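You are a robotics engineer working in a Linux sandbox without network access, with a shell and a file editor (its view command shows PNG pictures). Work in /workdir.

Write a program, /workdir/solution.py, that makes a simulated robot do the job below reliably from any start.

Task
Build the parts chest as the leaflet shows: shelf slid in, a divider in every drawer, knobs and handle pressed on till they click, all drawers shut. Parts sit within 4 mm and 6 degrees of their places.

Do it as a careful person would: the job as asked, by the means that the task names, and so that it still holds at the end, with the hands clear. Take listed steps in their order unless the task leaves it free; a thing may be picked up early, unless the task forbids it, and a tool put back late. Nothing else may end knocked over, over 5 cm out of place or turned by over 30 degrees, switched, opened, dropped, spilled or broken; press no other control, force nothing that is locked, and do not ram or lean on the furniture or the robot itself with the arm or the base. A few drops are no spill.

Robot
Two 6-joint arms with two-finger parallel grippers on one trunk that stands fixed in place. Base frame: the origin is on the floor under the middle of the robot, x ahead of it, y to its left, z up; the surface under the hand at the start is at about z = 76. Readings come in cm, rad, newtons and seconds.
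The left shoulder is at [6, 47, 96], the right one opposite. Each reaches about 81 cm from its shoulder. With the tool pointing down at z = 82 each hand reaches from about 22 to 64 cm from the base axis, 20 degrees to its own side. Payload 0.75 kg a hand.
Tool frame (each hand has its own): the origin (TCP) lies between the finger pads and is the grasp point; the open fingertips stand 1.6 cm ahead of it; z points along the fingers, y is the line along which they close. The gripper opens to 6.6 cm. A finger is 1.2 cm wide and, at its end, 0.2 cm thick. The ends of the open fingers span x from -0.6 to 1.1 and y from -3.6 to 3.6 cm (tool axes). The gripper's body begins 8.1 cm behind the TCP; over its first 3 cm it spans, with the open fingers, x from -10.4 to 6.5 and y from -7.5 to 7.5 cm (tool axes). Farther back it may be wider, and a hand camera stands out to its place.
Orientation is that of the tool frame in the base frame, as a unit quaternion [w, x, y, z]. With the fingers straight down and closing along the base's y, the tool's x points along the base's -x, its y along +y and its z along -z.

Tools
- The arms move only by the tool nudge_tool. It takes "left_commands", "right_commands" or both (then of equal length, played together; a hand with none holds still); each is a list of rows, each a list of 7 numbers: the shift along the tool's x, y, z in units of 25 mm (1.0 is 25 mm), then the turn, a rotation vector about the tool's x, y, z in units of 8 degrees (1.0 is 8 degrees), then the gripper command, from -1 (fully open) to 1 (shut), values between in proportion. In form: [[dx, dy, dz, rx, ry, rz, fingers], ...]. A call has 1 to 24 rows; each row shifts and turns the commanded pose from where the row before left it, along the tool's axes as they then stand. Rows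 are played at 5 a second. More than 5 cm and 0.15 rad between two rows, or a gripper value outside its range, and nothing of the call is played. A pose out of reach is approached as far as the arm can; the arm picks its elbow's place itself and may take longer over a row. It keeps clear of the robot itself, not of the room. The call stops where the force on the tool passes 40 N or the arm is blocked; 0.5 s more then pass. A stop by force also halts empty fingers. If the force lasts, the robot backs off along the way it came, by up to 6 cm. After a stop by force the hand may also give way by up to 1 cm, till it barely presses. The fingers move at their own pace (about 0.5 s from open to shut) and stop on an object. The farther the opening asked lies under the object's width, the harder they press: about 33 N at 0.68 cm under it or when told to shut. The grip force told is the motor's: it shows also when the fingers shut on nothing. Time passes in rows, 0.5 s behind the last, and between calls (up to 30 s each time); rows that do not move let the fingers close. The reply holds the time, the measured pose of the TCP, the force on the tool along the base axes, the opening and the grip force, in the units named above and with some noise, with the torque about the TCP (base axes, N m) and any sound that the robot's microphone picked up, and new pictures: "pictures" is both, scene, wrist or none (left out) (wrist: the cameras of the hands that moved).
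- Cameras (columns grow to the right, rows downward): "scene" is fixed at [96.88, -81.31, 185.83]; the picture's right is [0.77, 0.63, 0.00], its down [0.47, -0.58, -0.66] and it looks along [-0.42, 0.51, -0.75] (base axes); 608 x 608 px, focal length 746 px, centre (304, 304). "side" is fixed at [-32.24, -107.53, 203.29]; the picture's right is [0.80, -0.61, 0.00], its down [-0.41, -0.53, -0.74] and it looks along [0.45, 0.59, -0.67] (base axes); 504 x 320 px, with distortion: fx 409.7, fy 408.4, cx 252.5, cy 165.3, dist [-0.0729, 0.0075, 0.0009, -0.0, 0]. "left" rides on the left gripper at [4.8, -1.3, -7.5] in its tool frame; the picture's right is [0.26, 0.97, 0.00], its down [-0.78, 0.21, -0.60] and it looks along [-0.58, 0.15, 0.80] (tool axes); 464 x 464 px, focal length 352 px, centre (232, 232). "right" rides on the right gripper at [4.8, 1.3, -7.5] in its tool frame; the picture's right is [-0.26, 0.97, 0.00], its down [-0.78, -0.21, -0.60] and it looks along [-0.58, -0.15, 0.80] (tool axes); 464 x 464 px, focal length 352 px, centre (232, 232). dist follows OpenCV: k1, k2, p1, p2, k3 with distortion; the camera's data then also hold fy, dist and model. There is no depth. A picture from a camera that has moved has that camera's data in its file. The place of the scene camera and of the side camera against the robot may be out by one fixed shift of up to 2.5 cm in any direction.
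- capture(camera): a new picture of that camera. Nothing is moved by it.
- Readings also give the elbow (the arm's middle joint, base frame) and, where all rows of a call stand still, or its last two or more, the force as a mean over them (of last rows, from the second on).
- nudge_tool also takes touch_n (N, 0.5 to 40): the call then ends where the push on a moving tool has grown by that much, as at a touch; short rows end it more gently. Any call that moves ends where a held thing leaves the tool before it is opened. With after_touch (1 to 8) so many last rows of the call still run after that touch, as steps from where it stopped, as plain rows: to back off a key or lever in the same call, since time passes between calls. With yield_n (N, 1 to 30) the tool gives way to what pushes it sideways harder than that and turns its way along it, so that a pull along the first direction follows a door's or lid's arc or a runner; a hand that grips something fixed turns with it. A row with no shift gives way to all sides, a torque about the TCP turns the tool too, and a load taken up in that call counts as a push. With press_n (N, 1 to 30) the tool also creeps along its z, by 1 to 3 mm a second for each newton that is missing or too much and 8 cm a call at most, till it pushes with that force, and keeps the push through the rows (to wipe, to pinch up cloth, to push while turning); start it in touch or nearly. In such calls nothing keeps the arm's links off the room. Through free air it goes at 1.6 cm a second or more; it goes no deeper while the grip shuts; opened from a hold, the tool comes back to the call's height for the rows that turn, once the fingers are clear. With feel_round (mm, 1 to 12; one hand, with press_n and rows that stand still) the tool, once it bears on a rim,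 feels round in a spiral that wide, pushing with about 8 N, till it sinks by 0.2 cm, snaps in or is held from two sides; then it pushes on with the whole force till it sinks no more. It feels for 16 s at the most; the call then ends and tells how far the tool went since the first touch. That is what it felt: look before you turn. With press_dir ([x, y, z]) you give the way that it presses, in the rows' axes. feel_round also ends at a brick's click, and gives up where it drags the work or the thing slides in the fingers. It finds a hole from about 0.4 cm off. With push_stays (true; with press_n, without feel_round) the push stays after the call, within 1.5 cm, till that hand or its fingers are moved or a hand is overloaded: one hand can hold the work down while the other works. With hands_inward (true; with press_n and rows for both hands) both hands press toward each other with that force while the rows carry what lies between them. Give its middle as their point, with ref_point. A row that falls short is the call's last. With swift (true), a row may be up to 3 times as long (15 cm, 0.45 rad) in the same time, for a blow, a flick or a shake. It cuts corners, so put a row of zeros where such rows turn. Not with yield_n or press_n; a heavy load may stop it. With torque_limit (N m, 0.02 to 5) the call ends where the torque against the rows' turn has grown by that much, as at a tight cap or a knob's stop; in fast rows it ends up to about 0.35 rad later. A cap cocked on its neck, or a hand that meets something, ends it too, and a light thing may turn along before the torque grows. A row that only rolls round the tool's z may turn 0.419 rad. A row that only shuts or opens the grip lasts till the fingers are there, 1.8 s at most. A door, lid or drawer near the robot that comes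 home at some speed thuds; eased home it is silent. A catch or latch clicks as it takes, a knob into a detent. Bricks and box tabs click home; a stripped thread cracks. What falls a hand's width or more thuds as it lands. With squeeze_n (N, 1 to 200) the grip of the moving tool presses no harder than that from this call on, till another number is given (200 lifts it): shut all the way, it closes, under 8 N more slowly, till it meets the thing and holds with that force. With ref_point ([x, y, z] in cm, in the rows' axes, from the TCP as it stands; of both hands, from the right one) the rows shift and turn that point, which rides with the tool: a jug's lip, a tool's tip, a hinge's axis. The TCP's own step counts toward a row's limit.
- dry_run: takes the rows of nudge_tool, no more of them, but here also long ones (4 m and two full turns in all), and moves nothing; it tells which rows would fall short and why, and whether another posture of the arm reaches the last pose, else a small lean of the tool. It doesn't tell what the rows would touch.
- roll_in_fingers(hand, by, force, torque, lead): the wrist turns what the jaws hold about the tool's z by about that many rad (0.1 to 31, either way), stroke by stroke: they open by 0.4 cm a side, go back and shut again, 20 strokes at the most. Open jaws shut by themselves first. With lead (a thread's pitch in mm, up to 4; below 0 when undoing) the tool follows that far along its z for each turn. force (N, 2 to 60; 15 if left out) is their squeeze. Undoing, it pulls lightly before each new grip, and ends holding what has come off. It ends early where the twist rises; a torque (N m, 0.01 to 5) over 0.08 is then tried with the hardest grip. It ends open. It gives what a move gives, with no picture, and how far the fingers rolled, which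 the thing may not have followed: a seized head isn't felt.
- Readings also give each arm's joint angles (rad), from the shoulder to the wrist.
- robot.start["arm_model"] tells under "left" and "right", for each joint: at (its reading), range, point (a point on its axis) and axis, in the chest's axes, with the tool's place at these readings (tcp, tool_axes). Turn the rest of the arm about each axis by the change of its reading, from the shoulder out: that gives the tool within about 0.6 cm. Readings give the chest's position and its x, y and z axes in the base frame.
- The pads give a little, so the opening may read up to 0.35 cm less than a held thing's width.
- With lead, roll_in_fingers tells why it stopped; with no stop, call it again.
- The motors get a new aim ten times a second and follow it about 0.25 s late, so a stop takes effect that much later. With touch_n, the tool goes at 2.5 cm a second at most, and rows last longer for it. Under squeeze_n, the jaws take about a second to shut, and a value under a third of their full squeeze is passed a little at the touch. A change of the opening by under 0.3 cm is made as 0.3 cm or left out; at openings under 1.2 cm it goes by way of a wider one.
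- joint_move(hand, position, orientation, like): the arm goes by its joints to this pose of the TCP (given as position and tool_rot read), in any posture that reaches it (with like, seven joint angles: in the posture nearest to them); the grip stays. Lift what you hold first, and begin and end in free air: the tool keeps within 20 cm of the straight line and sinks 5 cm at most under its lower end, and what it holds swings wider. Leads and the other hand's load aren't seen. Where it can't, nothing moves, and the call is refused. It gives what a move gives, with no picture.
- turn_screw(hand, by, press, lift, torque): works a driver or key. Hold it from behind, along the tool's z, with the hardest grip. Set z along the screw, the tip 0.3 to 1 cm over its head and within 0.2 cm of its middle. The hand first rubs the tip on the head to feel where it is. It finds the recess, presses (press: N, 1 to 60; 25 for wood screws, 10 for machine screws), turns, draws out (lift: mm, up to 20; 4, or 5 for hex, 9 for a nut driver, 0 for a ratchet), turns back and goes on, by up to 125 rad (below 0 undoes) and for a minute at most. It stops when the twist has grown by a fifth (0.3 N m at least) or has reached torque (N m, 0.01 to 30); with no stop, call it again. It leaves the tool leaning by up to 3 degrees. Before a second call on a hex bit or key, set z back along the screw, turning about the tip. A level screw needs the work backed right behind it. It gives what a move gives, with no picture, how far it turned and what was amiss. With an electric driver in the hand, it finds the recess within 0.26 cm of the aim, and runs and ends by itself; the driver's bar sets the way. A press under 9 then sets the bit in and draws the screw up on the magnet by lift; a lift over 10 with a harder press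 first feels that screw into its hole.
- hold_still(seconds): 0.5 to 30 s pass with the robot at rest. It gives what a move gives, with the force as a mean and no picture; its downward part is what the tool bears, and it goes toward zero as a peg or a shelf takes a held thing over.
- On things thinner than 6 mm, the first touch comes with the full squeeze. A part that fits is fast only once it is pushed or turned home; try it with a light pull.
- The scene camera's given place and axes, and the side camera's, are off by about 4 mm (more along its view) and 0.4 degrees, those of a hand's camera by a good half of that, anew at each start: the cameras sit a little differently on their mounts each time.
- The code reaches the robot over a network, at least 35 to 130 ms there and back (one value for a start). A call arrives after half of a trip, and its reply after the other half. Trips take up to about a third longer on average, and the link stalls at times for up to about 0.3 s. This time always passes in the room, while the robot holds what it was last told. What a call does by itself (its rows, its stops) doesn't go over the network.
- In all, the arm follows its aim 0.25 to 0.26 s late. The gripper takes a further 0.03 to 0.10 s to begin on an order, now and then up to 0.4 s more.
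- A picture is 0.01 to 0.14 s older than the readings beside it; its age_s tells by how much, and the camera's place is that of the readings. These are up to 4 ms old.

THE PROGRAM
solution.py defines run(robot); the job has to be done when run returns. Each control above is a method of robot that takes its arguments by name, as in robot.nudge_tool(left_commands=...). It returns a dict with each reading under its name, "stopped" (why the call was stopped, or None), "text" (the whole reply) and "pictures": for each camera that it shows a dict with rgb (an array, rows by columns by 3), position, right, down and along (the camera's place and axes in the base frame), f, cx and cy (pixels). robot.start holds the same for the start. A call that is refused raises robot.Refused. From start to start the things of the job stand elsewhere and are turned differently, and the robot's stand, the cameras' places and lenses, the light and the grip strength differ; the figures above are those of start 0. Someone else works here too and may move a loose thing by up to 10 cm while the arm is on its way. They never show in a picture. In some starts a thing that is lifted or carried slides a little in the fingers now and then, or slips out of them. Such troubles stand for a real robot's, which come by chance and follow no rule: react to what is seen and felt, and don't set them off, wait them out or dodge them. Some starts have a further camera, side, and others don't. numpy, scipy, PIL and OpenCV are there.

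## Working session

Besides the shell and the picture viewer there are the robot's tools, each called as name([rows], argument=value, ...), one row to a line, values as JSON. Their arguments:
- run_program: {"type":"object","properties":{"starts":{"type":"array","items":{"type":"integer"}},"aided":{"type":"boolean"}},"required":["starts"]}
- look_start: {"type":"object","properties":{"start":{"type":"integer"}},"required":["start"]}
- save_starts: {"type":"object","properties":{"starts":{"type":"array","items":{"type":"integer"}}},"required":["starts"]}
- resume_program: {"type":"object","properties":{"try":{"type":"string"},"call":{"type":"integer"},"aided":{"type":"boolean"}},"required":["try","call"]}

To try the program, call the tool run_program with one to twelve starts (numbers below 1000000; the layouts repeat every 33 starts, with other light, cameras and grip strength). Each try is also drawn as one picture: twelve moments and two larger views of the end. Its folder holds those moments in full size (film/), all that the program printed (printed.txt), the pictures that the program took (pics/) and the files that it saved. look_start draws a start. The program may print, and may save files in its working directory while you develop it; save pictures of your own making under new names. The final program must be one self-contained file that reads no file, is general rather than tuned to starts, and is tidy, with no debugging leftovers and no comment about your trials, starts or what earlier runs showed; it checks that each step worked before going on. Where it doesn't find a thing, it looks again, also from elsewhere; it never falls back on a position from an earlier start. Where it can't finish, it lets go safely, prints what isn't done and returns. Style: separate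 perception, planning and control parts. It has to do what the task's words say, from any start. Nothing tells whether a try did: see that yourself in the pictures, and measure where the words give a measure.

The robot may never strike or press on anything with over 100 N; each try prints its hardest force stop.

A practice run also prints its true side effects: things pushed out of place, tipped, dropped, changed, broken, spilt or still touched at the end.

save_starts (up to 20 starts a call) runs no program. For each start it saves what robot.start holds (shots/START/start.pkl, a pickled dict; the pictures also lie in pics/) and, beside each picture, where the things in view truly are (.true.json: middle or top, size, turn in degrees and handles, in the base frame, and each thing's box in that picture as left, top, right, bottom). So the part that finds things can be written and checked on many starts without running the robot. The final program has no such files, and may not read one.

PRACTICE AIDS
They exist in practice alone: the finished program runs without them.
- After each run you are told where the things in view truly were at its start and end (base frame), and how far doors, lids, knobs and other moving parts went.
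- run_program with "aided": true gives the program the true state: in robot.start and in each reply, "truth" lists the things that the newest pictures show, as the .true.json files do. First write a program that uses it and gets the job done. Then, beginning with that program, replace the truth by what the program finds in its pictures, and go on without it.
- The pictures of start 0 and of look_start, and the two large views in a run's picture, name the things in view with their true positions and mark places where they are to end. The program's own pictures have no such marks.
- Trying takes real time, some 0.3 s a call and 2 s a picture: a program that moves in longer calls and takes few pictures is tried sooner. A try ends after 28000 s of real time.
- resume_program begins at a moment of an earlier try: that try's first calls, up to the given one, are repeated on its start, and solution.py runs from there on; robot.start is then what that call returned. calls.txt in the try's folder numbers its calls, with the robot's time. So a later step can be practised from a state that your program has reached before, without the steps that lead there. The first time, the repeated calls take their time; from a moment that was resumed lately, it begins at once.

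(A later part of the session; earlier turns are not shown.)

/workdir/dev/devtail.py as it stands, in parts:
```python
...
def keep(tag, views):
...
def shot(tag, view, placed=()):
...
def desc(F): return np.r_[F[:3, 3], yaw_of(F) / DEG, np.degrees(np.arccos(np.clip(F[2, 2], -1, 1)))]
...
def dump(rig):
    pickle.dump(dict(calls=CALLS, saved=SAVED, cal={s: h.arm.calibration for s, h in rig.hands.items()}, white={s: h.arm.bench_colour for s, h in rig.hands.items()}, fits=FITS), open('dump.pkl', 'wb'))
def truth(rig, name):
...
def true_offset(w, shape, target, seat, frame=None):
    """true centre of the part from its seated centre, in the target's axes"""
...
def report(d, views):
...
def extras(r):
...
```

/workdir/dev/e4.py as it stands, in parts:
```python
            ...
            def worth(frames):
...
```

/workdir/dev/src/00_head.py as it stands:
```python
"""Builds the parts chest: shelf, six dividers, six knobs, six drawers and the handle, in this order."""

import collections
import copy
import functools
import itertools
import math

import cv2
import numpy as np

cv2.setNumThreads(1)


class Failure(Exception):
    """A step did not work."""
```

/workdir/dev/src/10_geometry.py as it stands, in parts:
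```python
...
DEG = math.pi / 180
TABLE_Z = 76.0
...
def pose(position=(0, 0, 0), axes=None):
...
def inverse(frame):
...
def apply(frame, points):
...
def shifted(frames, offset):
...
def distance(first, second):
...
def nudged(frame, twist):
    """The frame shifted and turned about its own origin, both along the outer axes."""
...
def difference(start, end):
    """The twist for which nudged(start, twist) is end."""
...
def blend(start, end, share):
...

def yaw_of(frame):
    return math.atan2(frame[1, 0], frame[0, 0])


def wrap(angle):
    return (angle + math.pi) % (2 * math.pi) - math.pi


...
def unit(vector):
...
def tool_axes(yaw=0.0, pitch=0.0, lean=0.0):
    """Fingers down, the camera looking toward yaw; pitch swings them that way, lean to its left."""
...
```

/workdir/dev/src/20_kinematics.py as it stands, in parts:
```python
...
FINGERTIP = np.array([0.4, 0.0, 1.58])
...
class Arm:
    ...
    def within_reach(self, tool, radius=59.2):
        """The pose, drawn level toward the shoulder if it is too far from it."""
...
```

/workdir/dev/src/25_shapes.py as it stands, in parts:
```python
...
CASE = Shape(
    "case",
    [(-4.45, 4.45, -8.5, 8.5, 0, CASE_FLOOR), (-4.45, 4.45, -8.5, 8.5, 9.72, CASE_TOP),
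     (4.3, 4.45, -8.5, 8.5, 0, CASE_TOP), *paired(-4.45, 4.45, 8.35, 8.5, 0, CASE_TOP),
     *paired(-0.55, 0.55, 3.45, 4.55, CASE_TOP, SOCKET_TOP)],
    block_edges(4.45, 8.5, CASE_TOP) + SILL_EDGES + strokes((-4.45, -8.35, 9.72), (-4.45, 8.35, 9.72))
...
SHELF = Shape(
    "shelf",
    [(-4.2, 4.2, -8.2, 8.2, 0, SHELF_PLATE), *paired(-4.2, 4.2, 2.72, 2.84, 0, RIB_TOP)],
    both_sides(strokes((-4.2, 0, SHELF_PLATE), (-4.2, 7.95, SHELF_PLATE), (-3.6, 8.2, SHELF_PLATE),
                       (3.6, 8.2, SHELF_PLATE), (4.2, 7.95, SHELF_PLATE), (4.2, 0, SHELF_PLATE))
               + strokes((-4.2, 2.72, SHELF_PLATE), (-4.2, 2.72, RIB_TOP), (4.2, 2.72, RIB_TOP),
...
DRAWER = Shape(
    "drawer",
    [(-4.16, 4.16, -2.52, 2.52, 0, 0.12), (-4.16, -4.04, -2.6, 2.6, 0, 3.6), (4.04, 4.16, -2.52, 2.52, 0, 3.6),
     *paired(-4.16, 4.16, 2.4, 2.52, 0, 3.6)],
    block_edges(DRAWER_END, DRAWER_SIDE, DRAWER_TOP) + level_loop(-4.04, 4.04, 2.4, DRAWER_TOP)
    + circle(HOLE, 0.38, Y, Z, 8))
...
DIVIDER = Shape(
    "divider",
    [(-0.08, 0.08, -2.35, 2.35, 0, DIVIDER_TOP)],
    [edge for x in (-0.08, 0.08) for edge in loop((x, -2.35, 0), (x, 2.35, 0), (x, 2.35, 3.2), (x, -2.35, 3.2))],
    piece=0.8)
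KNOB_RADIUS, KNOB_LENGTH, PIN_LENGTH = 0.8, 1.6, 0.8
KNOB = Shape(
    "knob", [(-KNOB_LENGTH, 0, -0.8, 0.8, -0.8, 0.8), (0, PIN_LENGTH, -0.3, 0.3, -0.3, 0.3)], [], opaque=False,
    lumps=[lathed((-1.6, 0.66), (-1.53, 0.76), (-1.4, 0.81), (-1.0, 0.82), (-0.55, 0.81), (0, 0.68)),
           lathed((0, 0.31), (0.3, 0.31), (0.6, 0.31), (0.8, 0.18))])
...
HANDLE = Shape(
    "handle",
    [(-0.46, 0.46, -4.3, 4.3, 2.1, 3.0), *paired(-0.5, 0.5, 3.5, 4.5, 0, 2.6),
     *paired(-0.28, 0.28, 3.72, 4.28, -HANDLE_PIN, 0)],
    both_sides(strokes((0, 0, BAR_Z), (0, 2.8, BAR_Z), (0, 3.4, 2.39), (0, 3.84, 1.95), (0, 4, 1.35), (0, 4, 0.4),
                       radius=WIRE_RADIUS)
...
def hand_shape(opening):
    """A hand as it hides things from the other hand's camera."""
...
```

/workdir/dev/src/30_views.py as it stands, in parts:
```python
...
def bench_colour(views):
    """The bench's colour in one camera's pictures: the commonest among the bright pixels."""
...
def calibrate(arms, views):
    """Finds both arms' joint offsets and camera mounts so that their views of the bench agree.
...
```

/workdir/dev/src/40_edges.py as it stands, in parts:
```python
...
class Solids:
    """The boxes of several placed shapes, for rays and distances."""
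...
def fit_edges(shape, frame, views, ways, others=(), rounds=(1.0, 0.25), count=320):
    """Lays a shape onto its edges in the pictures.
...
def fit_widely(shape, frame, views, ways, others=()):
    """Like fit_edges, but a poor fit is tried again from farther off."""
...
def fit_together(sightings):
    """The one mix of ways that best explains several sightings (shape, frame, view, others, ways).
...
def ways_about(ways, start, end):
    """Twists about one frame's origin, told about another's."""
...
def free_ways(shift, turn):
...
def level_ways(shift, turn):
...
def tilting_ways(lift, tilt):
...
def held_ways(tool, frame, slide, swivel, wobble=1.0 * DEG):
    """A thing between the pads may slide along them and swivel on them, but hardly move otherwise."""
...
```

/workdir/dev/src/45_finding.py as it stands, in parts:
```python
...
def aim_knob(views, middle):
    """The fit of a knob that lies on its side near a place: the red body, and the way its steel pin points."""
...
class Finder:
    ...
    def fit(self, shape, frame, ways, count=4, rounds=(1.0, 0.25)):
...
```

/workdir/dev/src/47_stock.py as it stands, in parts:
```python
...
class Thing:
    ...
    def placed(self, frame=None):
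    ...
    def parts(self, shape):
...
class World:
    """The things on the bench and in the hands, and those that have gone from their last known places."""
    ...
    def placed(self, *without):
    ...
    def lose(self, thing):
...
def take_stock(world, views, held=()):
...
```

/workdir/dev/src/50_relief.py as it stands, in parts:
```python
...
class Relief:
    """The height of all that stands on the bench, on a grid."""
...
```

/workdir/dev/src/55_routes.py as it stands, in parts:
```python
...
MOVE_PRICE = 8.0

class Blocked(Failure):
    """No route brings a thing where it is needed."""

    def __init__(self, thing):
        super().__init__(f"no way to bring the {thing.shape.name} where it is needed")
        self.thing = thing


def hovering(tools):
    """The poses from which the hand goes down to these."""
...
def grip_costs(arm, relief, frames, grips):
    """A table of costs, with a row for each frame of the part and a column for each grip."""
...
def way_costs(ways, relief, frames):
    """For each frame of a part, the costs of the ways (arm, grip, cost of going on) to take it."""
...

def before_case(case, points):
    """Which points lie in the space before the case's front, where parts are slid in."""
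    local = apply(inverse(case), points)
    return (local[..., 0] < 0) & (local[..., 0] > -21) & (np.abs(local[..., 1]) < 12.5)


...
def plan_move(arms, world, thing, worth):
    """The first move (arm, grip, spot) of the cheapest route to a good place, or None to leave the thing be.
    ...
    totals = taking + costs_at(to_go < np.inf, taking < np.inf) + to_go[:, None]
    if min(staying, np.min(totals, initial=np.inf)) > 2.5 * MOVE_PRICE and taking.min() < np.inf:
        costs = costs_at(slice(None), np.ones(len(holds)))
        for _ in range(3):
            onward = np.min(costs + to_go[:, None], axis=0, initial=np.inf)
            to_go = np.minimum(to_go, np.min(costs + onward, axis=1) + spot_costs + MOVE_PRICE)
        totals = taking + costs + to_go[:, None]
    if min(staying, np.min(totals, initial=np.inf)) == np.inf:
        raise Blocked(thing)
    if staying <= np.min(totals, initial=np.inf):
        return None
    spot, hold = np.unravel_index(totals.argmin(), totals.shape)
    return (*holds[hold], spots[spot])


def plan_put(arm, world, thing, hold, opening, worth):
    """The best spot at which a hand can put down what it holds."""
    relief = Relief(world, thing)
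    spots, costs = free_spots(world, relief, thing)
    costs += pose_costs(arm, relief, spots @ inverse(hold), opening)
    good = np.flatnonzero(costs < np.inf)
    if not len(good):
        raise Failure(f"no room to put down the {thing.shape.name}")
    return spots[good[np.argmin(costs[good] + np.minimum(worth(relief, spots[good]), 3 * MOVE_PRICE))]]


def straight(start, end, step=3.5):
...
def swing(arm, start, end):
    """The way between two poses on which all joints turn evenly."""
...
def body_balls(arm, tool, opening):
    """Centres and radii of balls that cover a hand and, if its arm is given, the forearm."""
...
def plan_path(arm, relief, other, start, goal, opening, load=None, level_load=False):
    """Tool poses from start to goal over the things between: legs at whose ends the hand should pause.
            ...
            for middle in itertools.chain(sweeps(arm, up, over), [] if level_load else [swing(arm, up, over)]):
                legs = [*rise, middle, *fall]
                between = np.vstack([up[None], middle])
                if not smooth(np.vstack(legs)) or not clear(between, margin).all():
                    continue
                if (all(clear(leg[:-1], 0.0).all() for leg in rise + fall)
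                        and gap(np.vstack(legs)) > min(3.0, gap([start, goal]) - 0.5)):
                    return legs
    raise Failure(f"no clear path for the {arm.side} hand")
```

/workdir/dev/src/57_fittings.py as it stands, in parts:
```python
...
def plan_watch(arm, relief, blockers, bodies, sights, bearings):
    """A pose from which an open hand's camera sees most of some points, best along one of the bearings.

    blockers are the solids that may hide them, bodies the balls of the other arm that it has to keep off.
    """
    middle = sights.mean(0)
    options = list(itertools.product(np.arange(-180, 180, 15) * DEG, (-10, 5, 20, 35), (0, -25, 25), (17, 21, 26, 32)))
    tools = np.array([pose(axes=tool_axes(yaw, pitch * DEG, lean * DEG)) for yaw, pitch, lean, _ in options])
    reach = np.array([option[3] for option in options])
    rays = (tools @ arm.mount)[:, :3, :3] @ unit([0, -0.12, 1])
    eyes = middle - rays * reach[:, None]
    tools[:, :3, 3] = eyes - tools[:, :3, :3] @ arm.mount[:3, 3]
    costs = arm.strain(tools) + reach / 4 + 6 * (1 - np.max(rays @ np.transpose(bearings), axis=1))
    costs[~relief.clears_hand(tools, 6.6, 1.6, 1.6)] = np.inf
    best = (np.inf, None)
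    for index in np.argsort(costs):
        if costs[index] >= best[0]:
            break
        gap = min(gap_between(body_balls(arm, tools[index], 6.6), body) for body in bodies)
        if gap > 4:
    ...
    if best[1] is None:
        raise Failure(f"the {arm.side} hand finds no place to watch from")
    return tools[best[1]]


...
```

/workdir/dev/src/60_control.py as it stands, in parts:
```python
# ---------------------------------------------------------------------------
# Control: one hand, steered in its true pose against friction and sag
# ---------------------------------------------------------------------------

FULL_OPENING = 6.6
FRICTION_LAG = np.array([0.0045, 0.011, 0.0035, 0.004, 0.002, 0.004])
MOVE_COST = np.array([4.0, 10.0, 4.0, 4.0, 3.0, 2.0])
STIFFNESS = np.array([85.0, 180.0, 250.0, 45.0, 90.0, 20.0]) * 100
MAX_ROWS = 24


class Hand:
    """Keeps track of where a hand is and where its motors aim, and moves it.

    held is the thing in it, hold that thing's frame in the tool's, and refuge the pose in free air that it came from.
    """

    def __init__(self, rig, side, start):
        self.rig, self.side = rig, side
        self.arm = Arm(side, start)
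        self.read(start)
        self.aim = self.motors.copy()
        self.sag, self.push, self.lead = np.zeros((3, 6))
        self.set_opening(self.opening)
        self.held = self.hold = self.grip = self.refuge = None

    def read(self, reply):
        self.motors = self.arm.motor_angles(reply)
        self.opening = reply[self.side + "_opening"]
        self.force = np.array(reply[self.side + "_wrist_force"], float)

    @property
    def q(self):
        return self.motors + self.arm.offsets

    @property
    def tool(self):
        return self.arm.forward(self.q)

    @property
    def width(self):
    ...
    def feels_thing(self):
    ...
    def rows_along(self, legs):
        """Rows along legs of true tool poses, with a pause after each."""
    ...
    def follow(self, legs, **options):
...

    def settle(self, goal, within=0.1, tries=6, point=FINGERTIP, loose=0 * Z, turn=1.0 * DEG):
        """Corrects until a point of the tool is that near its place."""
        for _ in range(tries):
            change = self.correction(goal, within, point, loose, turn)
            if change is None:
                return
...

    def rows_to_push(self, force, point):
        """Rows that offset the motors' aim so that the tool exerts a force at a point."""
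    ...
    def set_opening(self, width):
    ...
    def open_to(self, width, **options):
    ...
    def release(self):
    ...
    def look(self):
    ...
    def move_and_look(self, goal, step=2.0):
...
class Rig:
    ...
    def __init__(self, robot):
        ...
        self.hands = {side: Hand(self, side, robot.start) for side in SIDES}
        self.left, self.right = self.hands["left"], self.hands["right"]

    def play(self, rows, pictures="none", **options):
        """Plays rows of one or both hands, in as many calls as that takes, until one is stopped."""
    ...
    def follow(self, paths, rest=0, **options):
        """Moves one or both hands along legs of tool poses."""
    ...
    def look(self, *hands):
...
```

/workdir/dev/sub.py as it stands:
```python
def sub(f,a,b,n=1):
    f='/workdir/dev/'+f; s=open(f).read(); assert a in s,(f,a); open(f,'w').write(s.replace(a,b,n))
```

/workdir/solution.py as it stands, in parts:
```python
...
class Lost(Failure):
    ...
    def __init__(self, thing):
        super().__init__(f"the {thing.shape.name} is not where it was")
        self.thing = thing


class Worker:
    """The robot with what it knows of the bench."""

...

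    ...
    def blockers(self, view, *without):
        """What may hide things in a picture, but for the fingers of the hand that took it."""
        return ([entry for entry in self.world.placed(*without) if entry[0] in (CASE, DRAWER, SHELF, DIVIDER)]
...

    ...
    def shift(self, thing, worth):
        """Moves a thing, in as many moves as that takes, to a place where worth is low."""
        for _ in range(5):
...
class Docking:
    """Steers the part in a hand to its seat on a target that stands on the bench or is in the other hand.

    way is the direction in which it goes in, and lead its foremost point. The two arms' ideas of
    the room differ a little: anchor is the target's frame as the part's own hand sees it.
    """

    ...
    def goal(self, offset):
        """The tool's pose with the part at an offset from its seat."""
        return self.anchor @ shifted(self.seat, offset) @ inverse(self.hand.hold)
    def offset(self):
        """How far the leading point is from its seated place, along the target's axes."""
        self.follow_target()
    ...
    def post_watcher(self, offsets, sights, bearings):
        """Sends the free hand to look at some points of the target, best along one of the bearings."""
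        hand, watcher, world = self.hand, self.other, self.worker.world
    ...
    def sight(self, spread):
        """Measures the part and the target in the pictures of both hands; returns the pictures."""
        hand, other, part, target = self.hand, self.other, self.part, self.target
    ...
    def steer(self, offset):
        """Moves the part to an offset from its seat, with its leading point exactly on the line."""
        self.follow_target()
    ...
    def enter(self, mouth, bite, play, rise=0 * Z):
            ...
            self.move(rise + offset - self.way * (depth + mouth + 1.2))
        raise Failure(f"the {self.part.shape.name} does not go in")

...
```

```bash
cd /workdir/dev; cat > src/70_skills.py <<'E'
# ---------------------------------------------------------------------------
# Control: looking for things, taking them and putting them down
# ---------------------------------------------------------------------------

# TCP x, distance to the hand's own side, z; then yaw, pitch and lean toward the middle, in degrees
TOUR = [((36, 3, 101), (5, 0, 0)), ((44, 8, 101), (55, 5, 0)), ((50, 12, 98), (-70, -10, 22)),
        ((50, 12, 102), (35, 14, 0)), ((33, 18, 102), (10, -16, 0)), ((51, 22, 103), (25, 0, 0)),
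        ((45, 30, 94), (120, -12, -25)), ((33, 33, 102), (10, -18, 0)), ((43, 42, 103), (15, 10, 0)),
        ((42, 60, 99), (85, -8, -12)), ((35, 54, 102), (0, -10, 6)), ((43, 40, 95), (-80, -5, 12))]
PARKED = ((30, 38, 104), (15, 0, 0))


def stop_pose(hand, stop):
    (x, y, z), (yaw, pitch, lean) = stop
    sign = hand.arm.sign
    return pose((x, sign * y, z), tool_axes(-sign * yaw * DEG, pitch * DEG, -sign * lean * DEG))


class Worker:
    """The robot with what it knows of the bench."""

    def __init__(self, rig):
        self.rig, self.world = rig, World()
        self.right, self.left = self.hands = rig.hands["right"], rig.hands["left"]

    @property
    def held(self):
        return [hand.held for hand in self.hands if hand.held]

    @property
    def free_hands(self):
        return [hand for hand in self.hands if not hand.held]

    @property
    def free_arms(self):
        return [hand.arm for hand in self.free_hands]

    def other(self, hand):
        return self.left if hand is self.right else self.right

    def relief(self, *without):
        return Relief(self.world, *self.held, *without)

    def go(self, hand, goal, **options):
        """Moves a hand through free air, clear of the things and of the other hand."""
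        load = apply(hand.hold, hand.held.underside) if hand.held else None
        legs = plan_path(hand.arm, self.relief(), self.other(hand).body, hand.tool, goal, hand.width, load,
                         bool(hand.held) and hand.held.shape in (CASE, DRAWER))
        hand.refuge = None
        reply = hand.follow(legs, **options)
        hand.refuge = goal
        return reply

    def park(self, hand):
        if distance(hand.tool, stop_pose(hand, PARKED)) > 5:
            self.go(hand, stop_pose(hand, PARKED))

    def travel(self, hand, goal, **options):
        if not self.other(hand).held:
            self.park(self.other(hand))
        return self.go(hand, goal, **options)

    def travel_and_look(self, hand, goal):
        return self.rig.views(self.travel(hand, goal, rest=1, pictures="wrist"))[0]

    def tour(self):
        """Pictures of the bench from high above it, taken by the hands that are free."""
        views = []
        for hand in self.free_hands:
            hand.set_opening(FULL_OPENING)
            hand.refuge = None
        for stops in zip(TOUR, TOUR[6:] + TOUR[:6]):
            paths = {hand: [swing(hand.arm, hand.tool, stop_pose(hand, stop))]
                     for hand, stop in zip(self.hands, stops) if not hand.held}
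            views += self.rig.views(self.rig.follow(paths, rest=2, pictures="wrist"))
        keep("tour", views)
        return views

    def peeks(self, places):
        """Pictures of some places on the bench from low down, from each hand that can get them."""
        views, sights = [], np.c_[places, np.full(len(places), TABLE_Z + KNOB_RADIUS)]
        for hand in self.free_hands:
            with contextlib.suppress(NoWay):
                parked = body_balls(self.other(hand).arm, stop_pose(self.other(hand), PARKED), FULL_OPENING)
                goal = plan_watch(hand.arm, self.relief(), Solids(self.world.placed()),
                                  [self.other(hand).body if self.other(hand).held else parked], sights, [-Z])
                views.append(self.travel_and_look(hand, goal))
        keep("peek", views)
        return views

    def survey(self):
        """Takes stock of the bench; where parts are lacking it looks again from elsewhere."""
        world, views = self.world, self.tour()
        if world.edge is None:
            gap, count = calibrate({hand.side: hand.arm for hand in self.hands}, views)
            log("calibration", gap, count)
            if gap > 0.25 or count < 100:
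                raise Failure("the hands' pictures of the bench do not agree")
            for hand in self.hands:
                hand.arm.bench_colour = bench_colour([view for view in views if view.arm is hand.arm])
        take_stock(world, views, self.held)
        places = [thing.frame[None, :2, 3] for thing in world.lost] + [world.blind[::20]] * bool(len(world.blind))
        more = [view for spot in places for view in self.peeks(spot)]
        if more:
            take_stock(world, views + more, self.held)
        for hand in self.free_hands:
            self.park(hand)

    def blockers(self, view, *without):
        """What may hide things in a picture, but for the fingers of the hand that took it."""
        return ([entry for entry in self.world.placed(*without) if entry[0] in (CASE, DRAWER, SHELF, DIVIDER)]
                + [(hand_shape(round(hand.opening, 1)), hand.tool) for hand in self.hands if hand.arm is not view.arm])

    def measure(self, thing, view):
        """The frame of a thing on the bench as one camera sees it; what is known of its place follows."""
        frame = fit_standing(thing, view, self.blockers(view, thing))
        if frame is None:
            self.world.lose(thing)
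            raise Failure(f"the {thing.shape.name} is not where it was")
        thing.frame = frame if thing.shape is SHELF else along_bench(thing.frame, frame)
        return frame

    def measure_hold(self, hand, view):
        thing = hand.held
        thing.frame = fit_held(thing, view.tool @ hand.hold, view, self.blockers(view, thing))
        hand.hold = inverse(view.tool) @ thing.frame

    def close_on(self, hand, thing, grip):
        hand.grip, planned = grip, thing.frame
        hand.set_opening(grip.opening)
        view = self.travel_and_look(hand, hovering(planned @ grip.pose))
        for last in (False, True):
            seen = self.measure(thing, view)
            if distance(seen, planned) > 0.8 and grip_costs(hand.arm, self.relief(thing), seen[None], [grip]) == np.inf:
                raise Failure(f"the {thing.shape.name} has moved out of the hand's reach")
            goal = seen @ grip.pose
            near = blend(goal, hovering(goal), 0.7 if thing.shape is DRAWER else 0.5)
            hand.steer(near, 0.15, 3)
            view = None if last else hand.look()
        hand.steer(goal, 0.15, 3, step=1.0)
        log("at grip", dd(goal, hand.tool))
        hand.open_to(0)
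        log("closed", hand.opening)
        if not hand.feels_thing():
            raise Failure(f"the fingers missed the {thing.shape.name}")
        off = difference(inverse(hand.tool) @ seen, inverse(grip.pose))
        hand.held, hand.hold = thing, nudged(inverse(grip.pose), -off * (1, 0, 1, 0, 1, 0))

    def take(self, hand, thing, grip):
        log("TAKE", thing.shape.name, hand.side, grip.tips, grip.yaw, grip.pitch, grip.lean, desc(thing.frame))
        self.close_on(hand, thing, grip)
        if thing.shape is CASE:
            for part in thing.fitted:
                part.home = False
        hand.refuge = hand.origin = hand.arm.within_reach(shifted(hand.tool, Z * 1.9))
        self.measure_hold(hand, hand.move_and_look(hand.origin, 1.0))

    def put(self, hand, frame):
        thing = hand.held
        log("PUT", thing.shape.name, desc(frame))
        above = hand.arm.within_reach(shifted(frame @ inverse(hand.hold), Z * 1.6))
        self.measure_hold(hand, self.travel_and_look(hand, above))
        goal = frame @ inverse(hand.hold)
        hand.move(shifted(goal, Z * 0.4), 1.0)
        hand.move(shifted(goal, -Z * 0.1), 0.5)
        thing.frame = along_bench(frame, hand.tool @ hand.hold)
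        hand.release()
        hand.refuge = hand.arm.within_reach(hovering(hand.tool))
        self.measure(thing, hand.move_and_look(hand.refuge))

    def put_down(self, hand, worth=None):
        self.put(hand, plan_put(hand.arm, self.world, hand.held, hand.hold, hand.grip.opening, worth))

    def carry(self, thing, arm, grip, spot):
        self.take(self.rig.hands[arm.side], thing, grip)
        self.put(self.rig.hands[arm.side], spot)

    def make_room(self, thing):
        """Moves away the nearest neighbour of a thing that can be moved."""
        for other in sorted(self.world.things, key=lambda neighbour: distance(neighbour.frame, thing.frame)):
            reach = 9 + np.linalg.norm(other.shape.high[:2]) + np.linalg.norm(thing.shape.high[:2])
            if other is not thing and other not in self.held and movable(other):
                with contextlib.suppress(NoWay):
                    move = plan_move(self.free_arms, self.world, other, away_from(thing.frame, reach))
                    if move:
                        log("MAKE ROOM for", thing.shape.name)
                        return self.carry(other, *move)
        raise NoWay(f"no way to bring the {thing.shape.name} where it is needed")

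    def shift(self, thing, worth):
        """Moves a thing, in as many moves as that takes, to a place where worth is low."""
        for _ in range(8):
            try:
                move = plan_move(self.free_arms, self.world, thing, worth)
            except NoWay:
                self.make_room(thing)
                continue
            if move is None:
                return
            self.carry(thing, *move)
        raise Failure(f"the {thing.shape.name} does not get where it is needed")

    def best_way(self, thing, ways):
        """The hand and the grip of the best of the ways (arm, grip, cost of going on) to take a thing."""
        costs = way_costs(ways, self.relief(thing), thing.frame[None])[0]
        if costs.min() == np.inf:
            raise NoWay(f"no way to take the {thing.shape.name}")
        arm, grip, _ = ways[costs.argmin()]
        return self.rig.hands[arm.side], grip

    def fetch(self, thing, ways):
        """Takes a thing in one of the ways, after moving it if need be; returns the hand."""
        if not ways:
            raise NoWay(f"no way to fit the {thing.shape.name}")
        self.shift(thing, functools.partial(readiness, ways))
        hand, grip = self.best_way(thing, ways)
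        self.take(hand, thing, grip)
        return hand

    def press(self, hands, way, point, forces):
        """Pushes harder and harder until it clicks, and tells if it did. A second hand backs the work."""
        clicks = self.rig.clicks

        def push(force):
            reply = self.rig.play({hand: hand.rows_to_push(sign * force * way, point) for hand, sign in zip(hands, (1, -1))})
            log("PUSH", force, hands[0].tool[:3, 3], hands[0].force, extras(reply))
            return reply["stopped"]

        for force in forces:
            if push(force) or self.rig.clicks > clicks:
                break
        push(0)
        return self.rig.clicks > clicks

    def back_out(self, hand):
        """Brings a hand into free air after a failure; if it has no thing any more, that is lost."""
        if hand.grip:
            hand.arm.setbacks[hand.grip] += 1
            if hand.held and not hand.feels_thing():
                hand.held.frame = hand.tool @ hand.hold
                self.world.lose(hand.held)
            if hand.held not in self.world.things:
                hand.release()
        hand.push = np.zeros(6)
        with contextlib.suppress(Failure):
            hand.move(hand.arm.within_reach(shifted(hand.tool, 2 * Z)) if hand.refuge is None else hand.refuge)

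    def regroup(self):
        """Frees the hands and looks the bench over. A divider would not stand, so it stays in the hand."""
        for hand in self.hands:
            self.back_out(hand)
        for hand in self.hands:
            if hand.held and hand.held.shape is DIVIDER:
                self.travel(hand, hand.arm.within_reach(shifted(hand.origin, 2.5 * Z)))
            elif hand.held:
                self.put_down(hand)
        for hand in self.free_hands:
            self.withdraw(hand)
        self.survey()

    def withdraw(self, hand):
        """Parks a hand, by way of a place straight above if no path is found."""
        try:
            self.park(hand)
        except NoWay:
            hand.move(hand.arm.within_reach(shifted(hand.tool, 6 * Z)))
            self.park(hand)

    def let_go(self):
        """Puts down whatever the hands hold and takes them out of the way."""
        for hand in self.hands:
            with contextlib.suppress(Failure):
                self.back_out(hand)
                if hand.held:
                    self.put_down(hand)
            with contextlib.suppress(Failure):
                if hand.held:
                    self.rig.play({hand: hand.rows_along([straight(hand.tool, shifted(hand.tool, -12 * Z), 0.5)])}, touch_n=6)
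                    hand.release()
                self.withdraw(hand)
E
cat > src/75_docking.py <<'E'
# ---------------------------------------------------------------------------
# Control: bringing a held part into its seat by sight
# ---------------------------------------------------------------------------

DITHER = [(0, 0), (0, 0), (1, 0), (-1, 0), (0, 1), (0, -1)]


class Docking:
    """Steers the part in a hand to its seat on a target that stands on the bench or is in the other hand.

    way is the direction in which it goes in, and lead its foremost point. The two arms' ideas of
    the room differ a little: anchor is the target's frame as the part's own hand sees it.
    """

    def __init__(self, worker, hand, target, seat, way, lead):
        self.worker, self.hand, self.part, self.target = worker, hand, hand.held, target
        self.seat, self.way, self.lead = seat, way, np.array(lead, float)
        self.anchor, self.doubt = target.frame, 1.0
        self.other = worker.other(hand)
        self.watched = self.other.held is target

    def goal(self, offset):
        """The tool's pose with the part at an offset from its seat."""
        return self.anchor @ shifted(self.seat, offset) @ inverse(self.hand.hold)

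    def offset(self):
        """How far the leading point is from its seated place, along the target's axes."""
        self.follow_target()
        here = inverse(self.anchor) @ self.hand.tool @ self.hand.hold
        return apply(here, self.lead) - apply(self.seat, self.lead)

    def follow_target(self):
        if self.other.held is self.target:
            frame = self.other.tool @ self.other.hold
            self.anchor, self.target.frame = frame @ inverse(self.target.frame) @ self.anchor, frame

    def post_watcher(self, offsets, sights, bearings):
        """Sends the free hand to look at some points of the target, best along one of the bearings."""
        hand, watcher, worker = self.hand, self.other, self.worker
        tools = [self.goal(offset) for offset in offsets]
        blockers = Solids(worker.world.placed(self.part) + self.part.placed(tools[0] @ hand.hold)
                          + [(hand_shape(round(hand.opening, 1)), tools[0])])
        bodies = [body_balls(hand.arm, tool, hand.opening) for tool in [hand.tool] + tools]
        watcher.set_opening(FULL_OPENING)
        with contextlib.suppress(NoWay):
            goal = plan_watch(watcher.arm, worker.relief(), blockers, bodies, apply(self.anchor, sights),
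                              [self.anchor[:3, :3] @ unit(bearing) for bearing in bearings])
            log("WATCH", dd(self.anchor, goal @ watcher.arm.mount)[:3])
            worker.go(watcher, goal)
            self.watched = True

    def sight(self, spread):
        """Measures the part and the target in the pictures of both hands; returns the pictures."""
        hand, other, part, target = self.hand, self.other, self.part, self.target
        views = self.worker.rig.look(*[hand, other][:1 + self.watched])
        self.follow_target()
        part.frame = hand.tool @ hand.hold
        slides = held_ways(hand.tool, part.frame, 0.15, 2 * DEG)
        moves = (held_ways(other.tool, target.frame, 0.15, 2 * DEG) if other.held is target
                 else level_ways(spread, 8 * spread * DEG) + tilting_ways(0.06, 0.15 * DEG))
        apart, none = free_ways(0.15 * self.doubt, 0.35 * DEG * self.doubt), np.zeros((6, 6))
        part_ways, target_ways = np.vstack([slides, none, none]), np.vstack([none, moves, none])
        anchor_ways = np.vstack([none, moves, ways_about(apart, part.frame, self.anchor)])
        sightings = []
        for view in views:
            if view.arm is hand.arm:
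                pair = [(part.look, part.frame, part_ways), (target.look, self.anchor, anchor_ways)]
            else:
                pair = [(part.look, target.frame @ inverse(self.anchor) @ part.frame,
                         np.vstack([slides, none, -apart])), (target.look, target.frame, target_ways)]
            others = self.worker.blockers(view, part, target)
            sightings += [(shape, frame, view, others + [before[:2]], ways)
                          for (shape, frame, ways), before in zip(pair, pair[::-1])]
        mix, qualities = fit_together(sightings)
        if not any(support > 0.55 and count >= 10 for support, count in qualities[1::2]):
            raise Failure(f"the {target.shape.name} is not seen where it was")
        part.frame = nudged(part.frame, mix @ part_ways)
        target.frame, self.anchor = nudged(target.frame, mix @ target_ways), nudged(self.anchor, mix @ anchor_ways)
        if not self.watched:
            target.frame = self.anchor
        hand.hold = inverse(hand.tool) @ part.frame
        if other.held is target:
            other.hold = inverse(other.tool) @ target.frame
        self.doubt = max(0.5, 0.7 * self.doubt)
        report(self, views)
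        return views

    def move(self, offset, step=0.8):
        self.follow_target()
        self.hand.move(self.goal(offset), step)

    def steer(self, offset):
        """Moves the part to an offset from its seat, with its leading point exactly on the line."""
        self.follow_target()
        self.hand.steer(self.goal(offset), 0.06, 6, 0.8, apply(self.hand.hold, self.lead),
                        self.anchor[:3, :3] @ self.way, 0.6 * DEG)
        log("steer", self.offset() - offset)

    def attempts(self, mouth, bite, play, rise=0 * Z):
        """Takes the leading point a bite past the mouth, which lies that far before the seat, time after time.

        Pauses whenever the point is seen past the mouth and off the line by less than play.
        """
        sideways = np.array([axis for axis in np.eye(3) if axis @ self.way == 0])
        for dither in DITHER:
            line = rise + 0.4 * play * (dither @ sideways)
            for gap, spread in ((0.8, 0.25), (0.35, 0.1)):
                self.sight(spread)
                self.steer(line - self.way * (mouth + gap))
            self.move(line - self.way * (mouth - bite), 0.4)
            self.sight(0.25)
            depth, aside = self.offset() @ self.way + mouth, sideways @ (self.offset() - rise)
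            log("ENTERED", round(depth, 2), "of", bite, aside)
            if depth > 0.5 * bite and np.linalg.norm(aside) < play:
                yield
            self.move(self.offset() - self.way * (self.offset() @ self.way + mouth + 1.2))
        raise Failure(f"the {self.part.shape.name} does not go in")

    def enter(self, mouth, bite, play, rise=0 * Z):
        next(self.attempts(mouth, bite, play, rise))

    def press(self, forces):
        hands = [self.hand] + [self.other] * (self.other.held is self.target)
        point = apply(self.hand.tool @ self.hand.hold, self.lead)
        return self.worker.press(hands, self.anchor[:3, :3] @ self.way, point, forces)

    def leave(self, short, retreat):
        """Lets go of the part, which is that much short of its seat, and draws the hand back."""
        hand = self.hand
        self.worker.world.fit(self.part, self.target, self.seat, -short * self.way)
        hand.refuge = hand.arm.within_reach(shifted(hand.tool, retreat))
        hand.release()
        hand.move(hand.refuge)
E
python3 - <<'E'
from sub import sub
sub('src/00_head.py','import copy\n','import contextlib\nimport copy\n')
sub('src/10_geometry.py','''def yaw_of(frame):
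    return math.atan2(frame[1, 0], frame[0, 0])


def wrap(angle):
    return (angle + math.pi) % (2 * math.pi) - math.pi
''','''def along_bench(start, end):
    """The start moved to the end as far as sliding and turning on a level does that."""
    return nudged(start, difference(start, end) * (1, 1, 0, 0, 0, 1))
''')
f='src/55_routes.py'
sub(f,'''class Blocked(Failure):
    """No route brings a thing where it is needed."""

    def __init__(self, thing):
        super().__init__(f"no way to bring the {thing.shape.name} where it is needed")
        self.thing = thing
''','''class NoWay(Failure):
    """Planning finds no way."""


def movable(thing):
    return thing.shape in PARTS and thing.shape is not DIVIDER and not thing.parts(DRAWER)
''')
sub(f,'raise Blocked(thing)','raise NoWay(f"no way to bring the {thing.shape.name} where it is needed")')
sub(f,'raise Failure(f"no room','raise NoWay(f"no room')
sub(f,'raise Failure(f"no clear','raise NoWay(f"no clear')
sub('src/57_fittings.py','raise Failure(f"the {arm.side} hand finds','raise NoWay(f"the {arm.side} hand finds')
sub(f,'''def before_case(''','''def away_from(frame, reach):
    return lambda relief, frames: np.where(np.linalg.norm(frames[:, :2, 3] - frame[:2, 3], axis=1) > reach, 0.0, np.inf)


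def before_case(''')
sub(f,'''    return spots[good[np.argmin(costs[good] + np.minimum(worth(relief, spots[good]), 3 * MOVE_PRICE))]]''','''    if worth:
        costs[good] += np.minimum(worth(relief, spots[good]), 3 * MOVE_PRICE)
    return spots[costs.argmin()]''')
f='src/60_control.py'
sub(f,'''    def settle(self, goal, within=0.1, tries=6, point=FINGERTIP, loose=0 * Z, turn=1.0 * DEG):
        """Corrects until a point of the tool is that near its place."""
''','''    def steer(self, goal, within, tries, step=2.0, point=FINGERTIP, loose=0 * Z, turn=1.0 * DEG):
        """Moves to a pose and corrects until a point of the tool is that near its place."""
        if distance(self.tool, goal) > 0.5:
            self.move(goal, step)
''')
sub(f,'''    held is the thing in it, hold that thing's frame in the tool's, and refuge the pose in free air that it came from.
''','''    held is the thing in it, hold that thing's frame in the tool's and origin the pose at which it was lifted.
    refuge is a pose in free air to which the hand can go straight back.
''')
sub(f,"self.grip = self.refuge = None","self.grip = self.origin = self.refuge = None")
sub(f,'''        self.left, self.right = self.hands["left"], self.hands["right"]
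''','')
open('src/48_closeup.py','w').write('''# ---------------------------------------------------------------------------
# Perception: measuring one thing in a picture from close by
# ---------------------------------------------------------------------------


def fit_standing(thing, view, others):
    """The frame of a thing that stands on the bench, or None if it is not near its known place."""
    start = thing.frame
    if thing.shape is KNOB:
        start = aim_knob([view], apply(start, -X * KNOB_LENGTH / 2))[0]
    tilts = tilting_ways(0.15, 1.5 * DEG) if thing.shape in (SHELF, HANDLE) else tilting_ways(0.08, 0.2 * DEG)
    frame, support, count = fit_widely(thing.look, start, [view], level_ways(0.3, 3 * DEG) + tilts, others)
    log("measure", thing.shape.name, desc(frame), dd(thing.frame, frame), round(support, 2), count)
    shot("m", view, thing.placed(frame))
    return frame if support > (0.45 if distance(frame, thing.frame) < 0.4 else 0.62) else None


def fit_held(thing, frame, view, others):
    """The frame of the thing between the fingers, which may have slid from where it was believed to be."""
    ways = held_ways(view.tool, frame, 0.2, 3 * DEG, (3 if thing.shape is CASE else 1) * DEG)
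    fits = [fit_widely(thing.look, frame, [view], ways, others)]
    if fits[0][1] < 0.72:
        fits += [fit_edges(thing.look, shifted(frame, view.tool[:3, :3] @ (x, 0, z)), [view], ways, others)
                 for x, z in ((1.1, 0), (0.9, 0.9), (0, 1.1), (-0.9, 0.9), (-1.1, 0))]
    fitted, support, count = max(fits, key=lambda fit: fit[1] - 2 / (fit[2] + 1) + 0.08 * (fit is fits[0]))
    log("hold", thing.shape.name, dd(frame, fitted), round(support, 2), count, len(fits))
    shot("h", view, thing.placed(fitted))
    return fitted if support > 0.5 else frame


def fit_seated(part, target, frame, way, view):
    """How far a part is short of its seat on a target at some frame, or None if it does not show there."""
    others = [(target.shape, frame)] + [entry for other in target.fitted if other is not part
                                        for entry in other.placed(frame @ other.frame) if entry[0].opaque]
    ways = [np.r_[frame[:3, :3] @ axis * (0.3 if axis @ way else 0.07), 0, 0, 0] for axis in np.eye(3)]
    ways.append(np.r_[0, 0, 0, Z * 0.7 * DEG])
    fitted, support, count = fit_widely(part.look, frame @ part.frame, [view], ways, others)
    log("seated", part.shape.name, dd(frame @ part.seat, fitted), round(support, 2), count, true_offset(None, part.shape, target, part.seat))
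    shot("home", view, part.placed(fitted))
    return float((part.seat - inverse(frame) @ fitted)[:3, 3] @ way) if support > 0.55 and count >= 8 else None
''')
E
cat >> devtail.py <<'E'
def yaw_of(frame): return math.atan2(frame[1, 0], frame[0, 0])
def wrap(angle): return (angle + math.pi) % (2 * math.pi) - math.pi
E
cat >> lib.py <<'E'
def yaw_of(frame): return math.atan2(frame[1, 0], frame[0, 0])
def wrap(angle): return (angle + math.pi) % (2 * math.pi) - math.pi
def dd(A,B):
    d=difference(np.eye(4),inverse(A)@B); return np.r_[d[:3],d[3:]/DEG].round(2)
log=shot=keep=report=extras=true_offset=lambda *a:None
E
```

```text
(no output)
```

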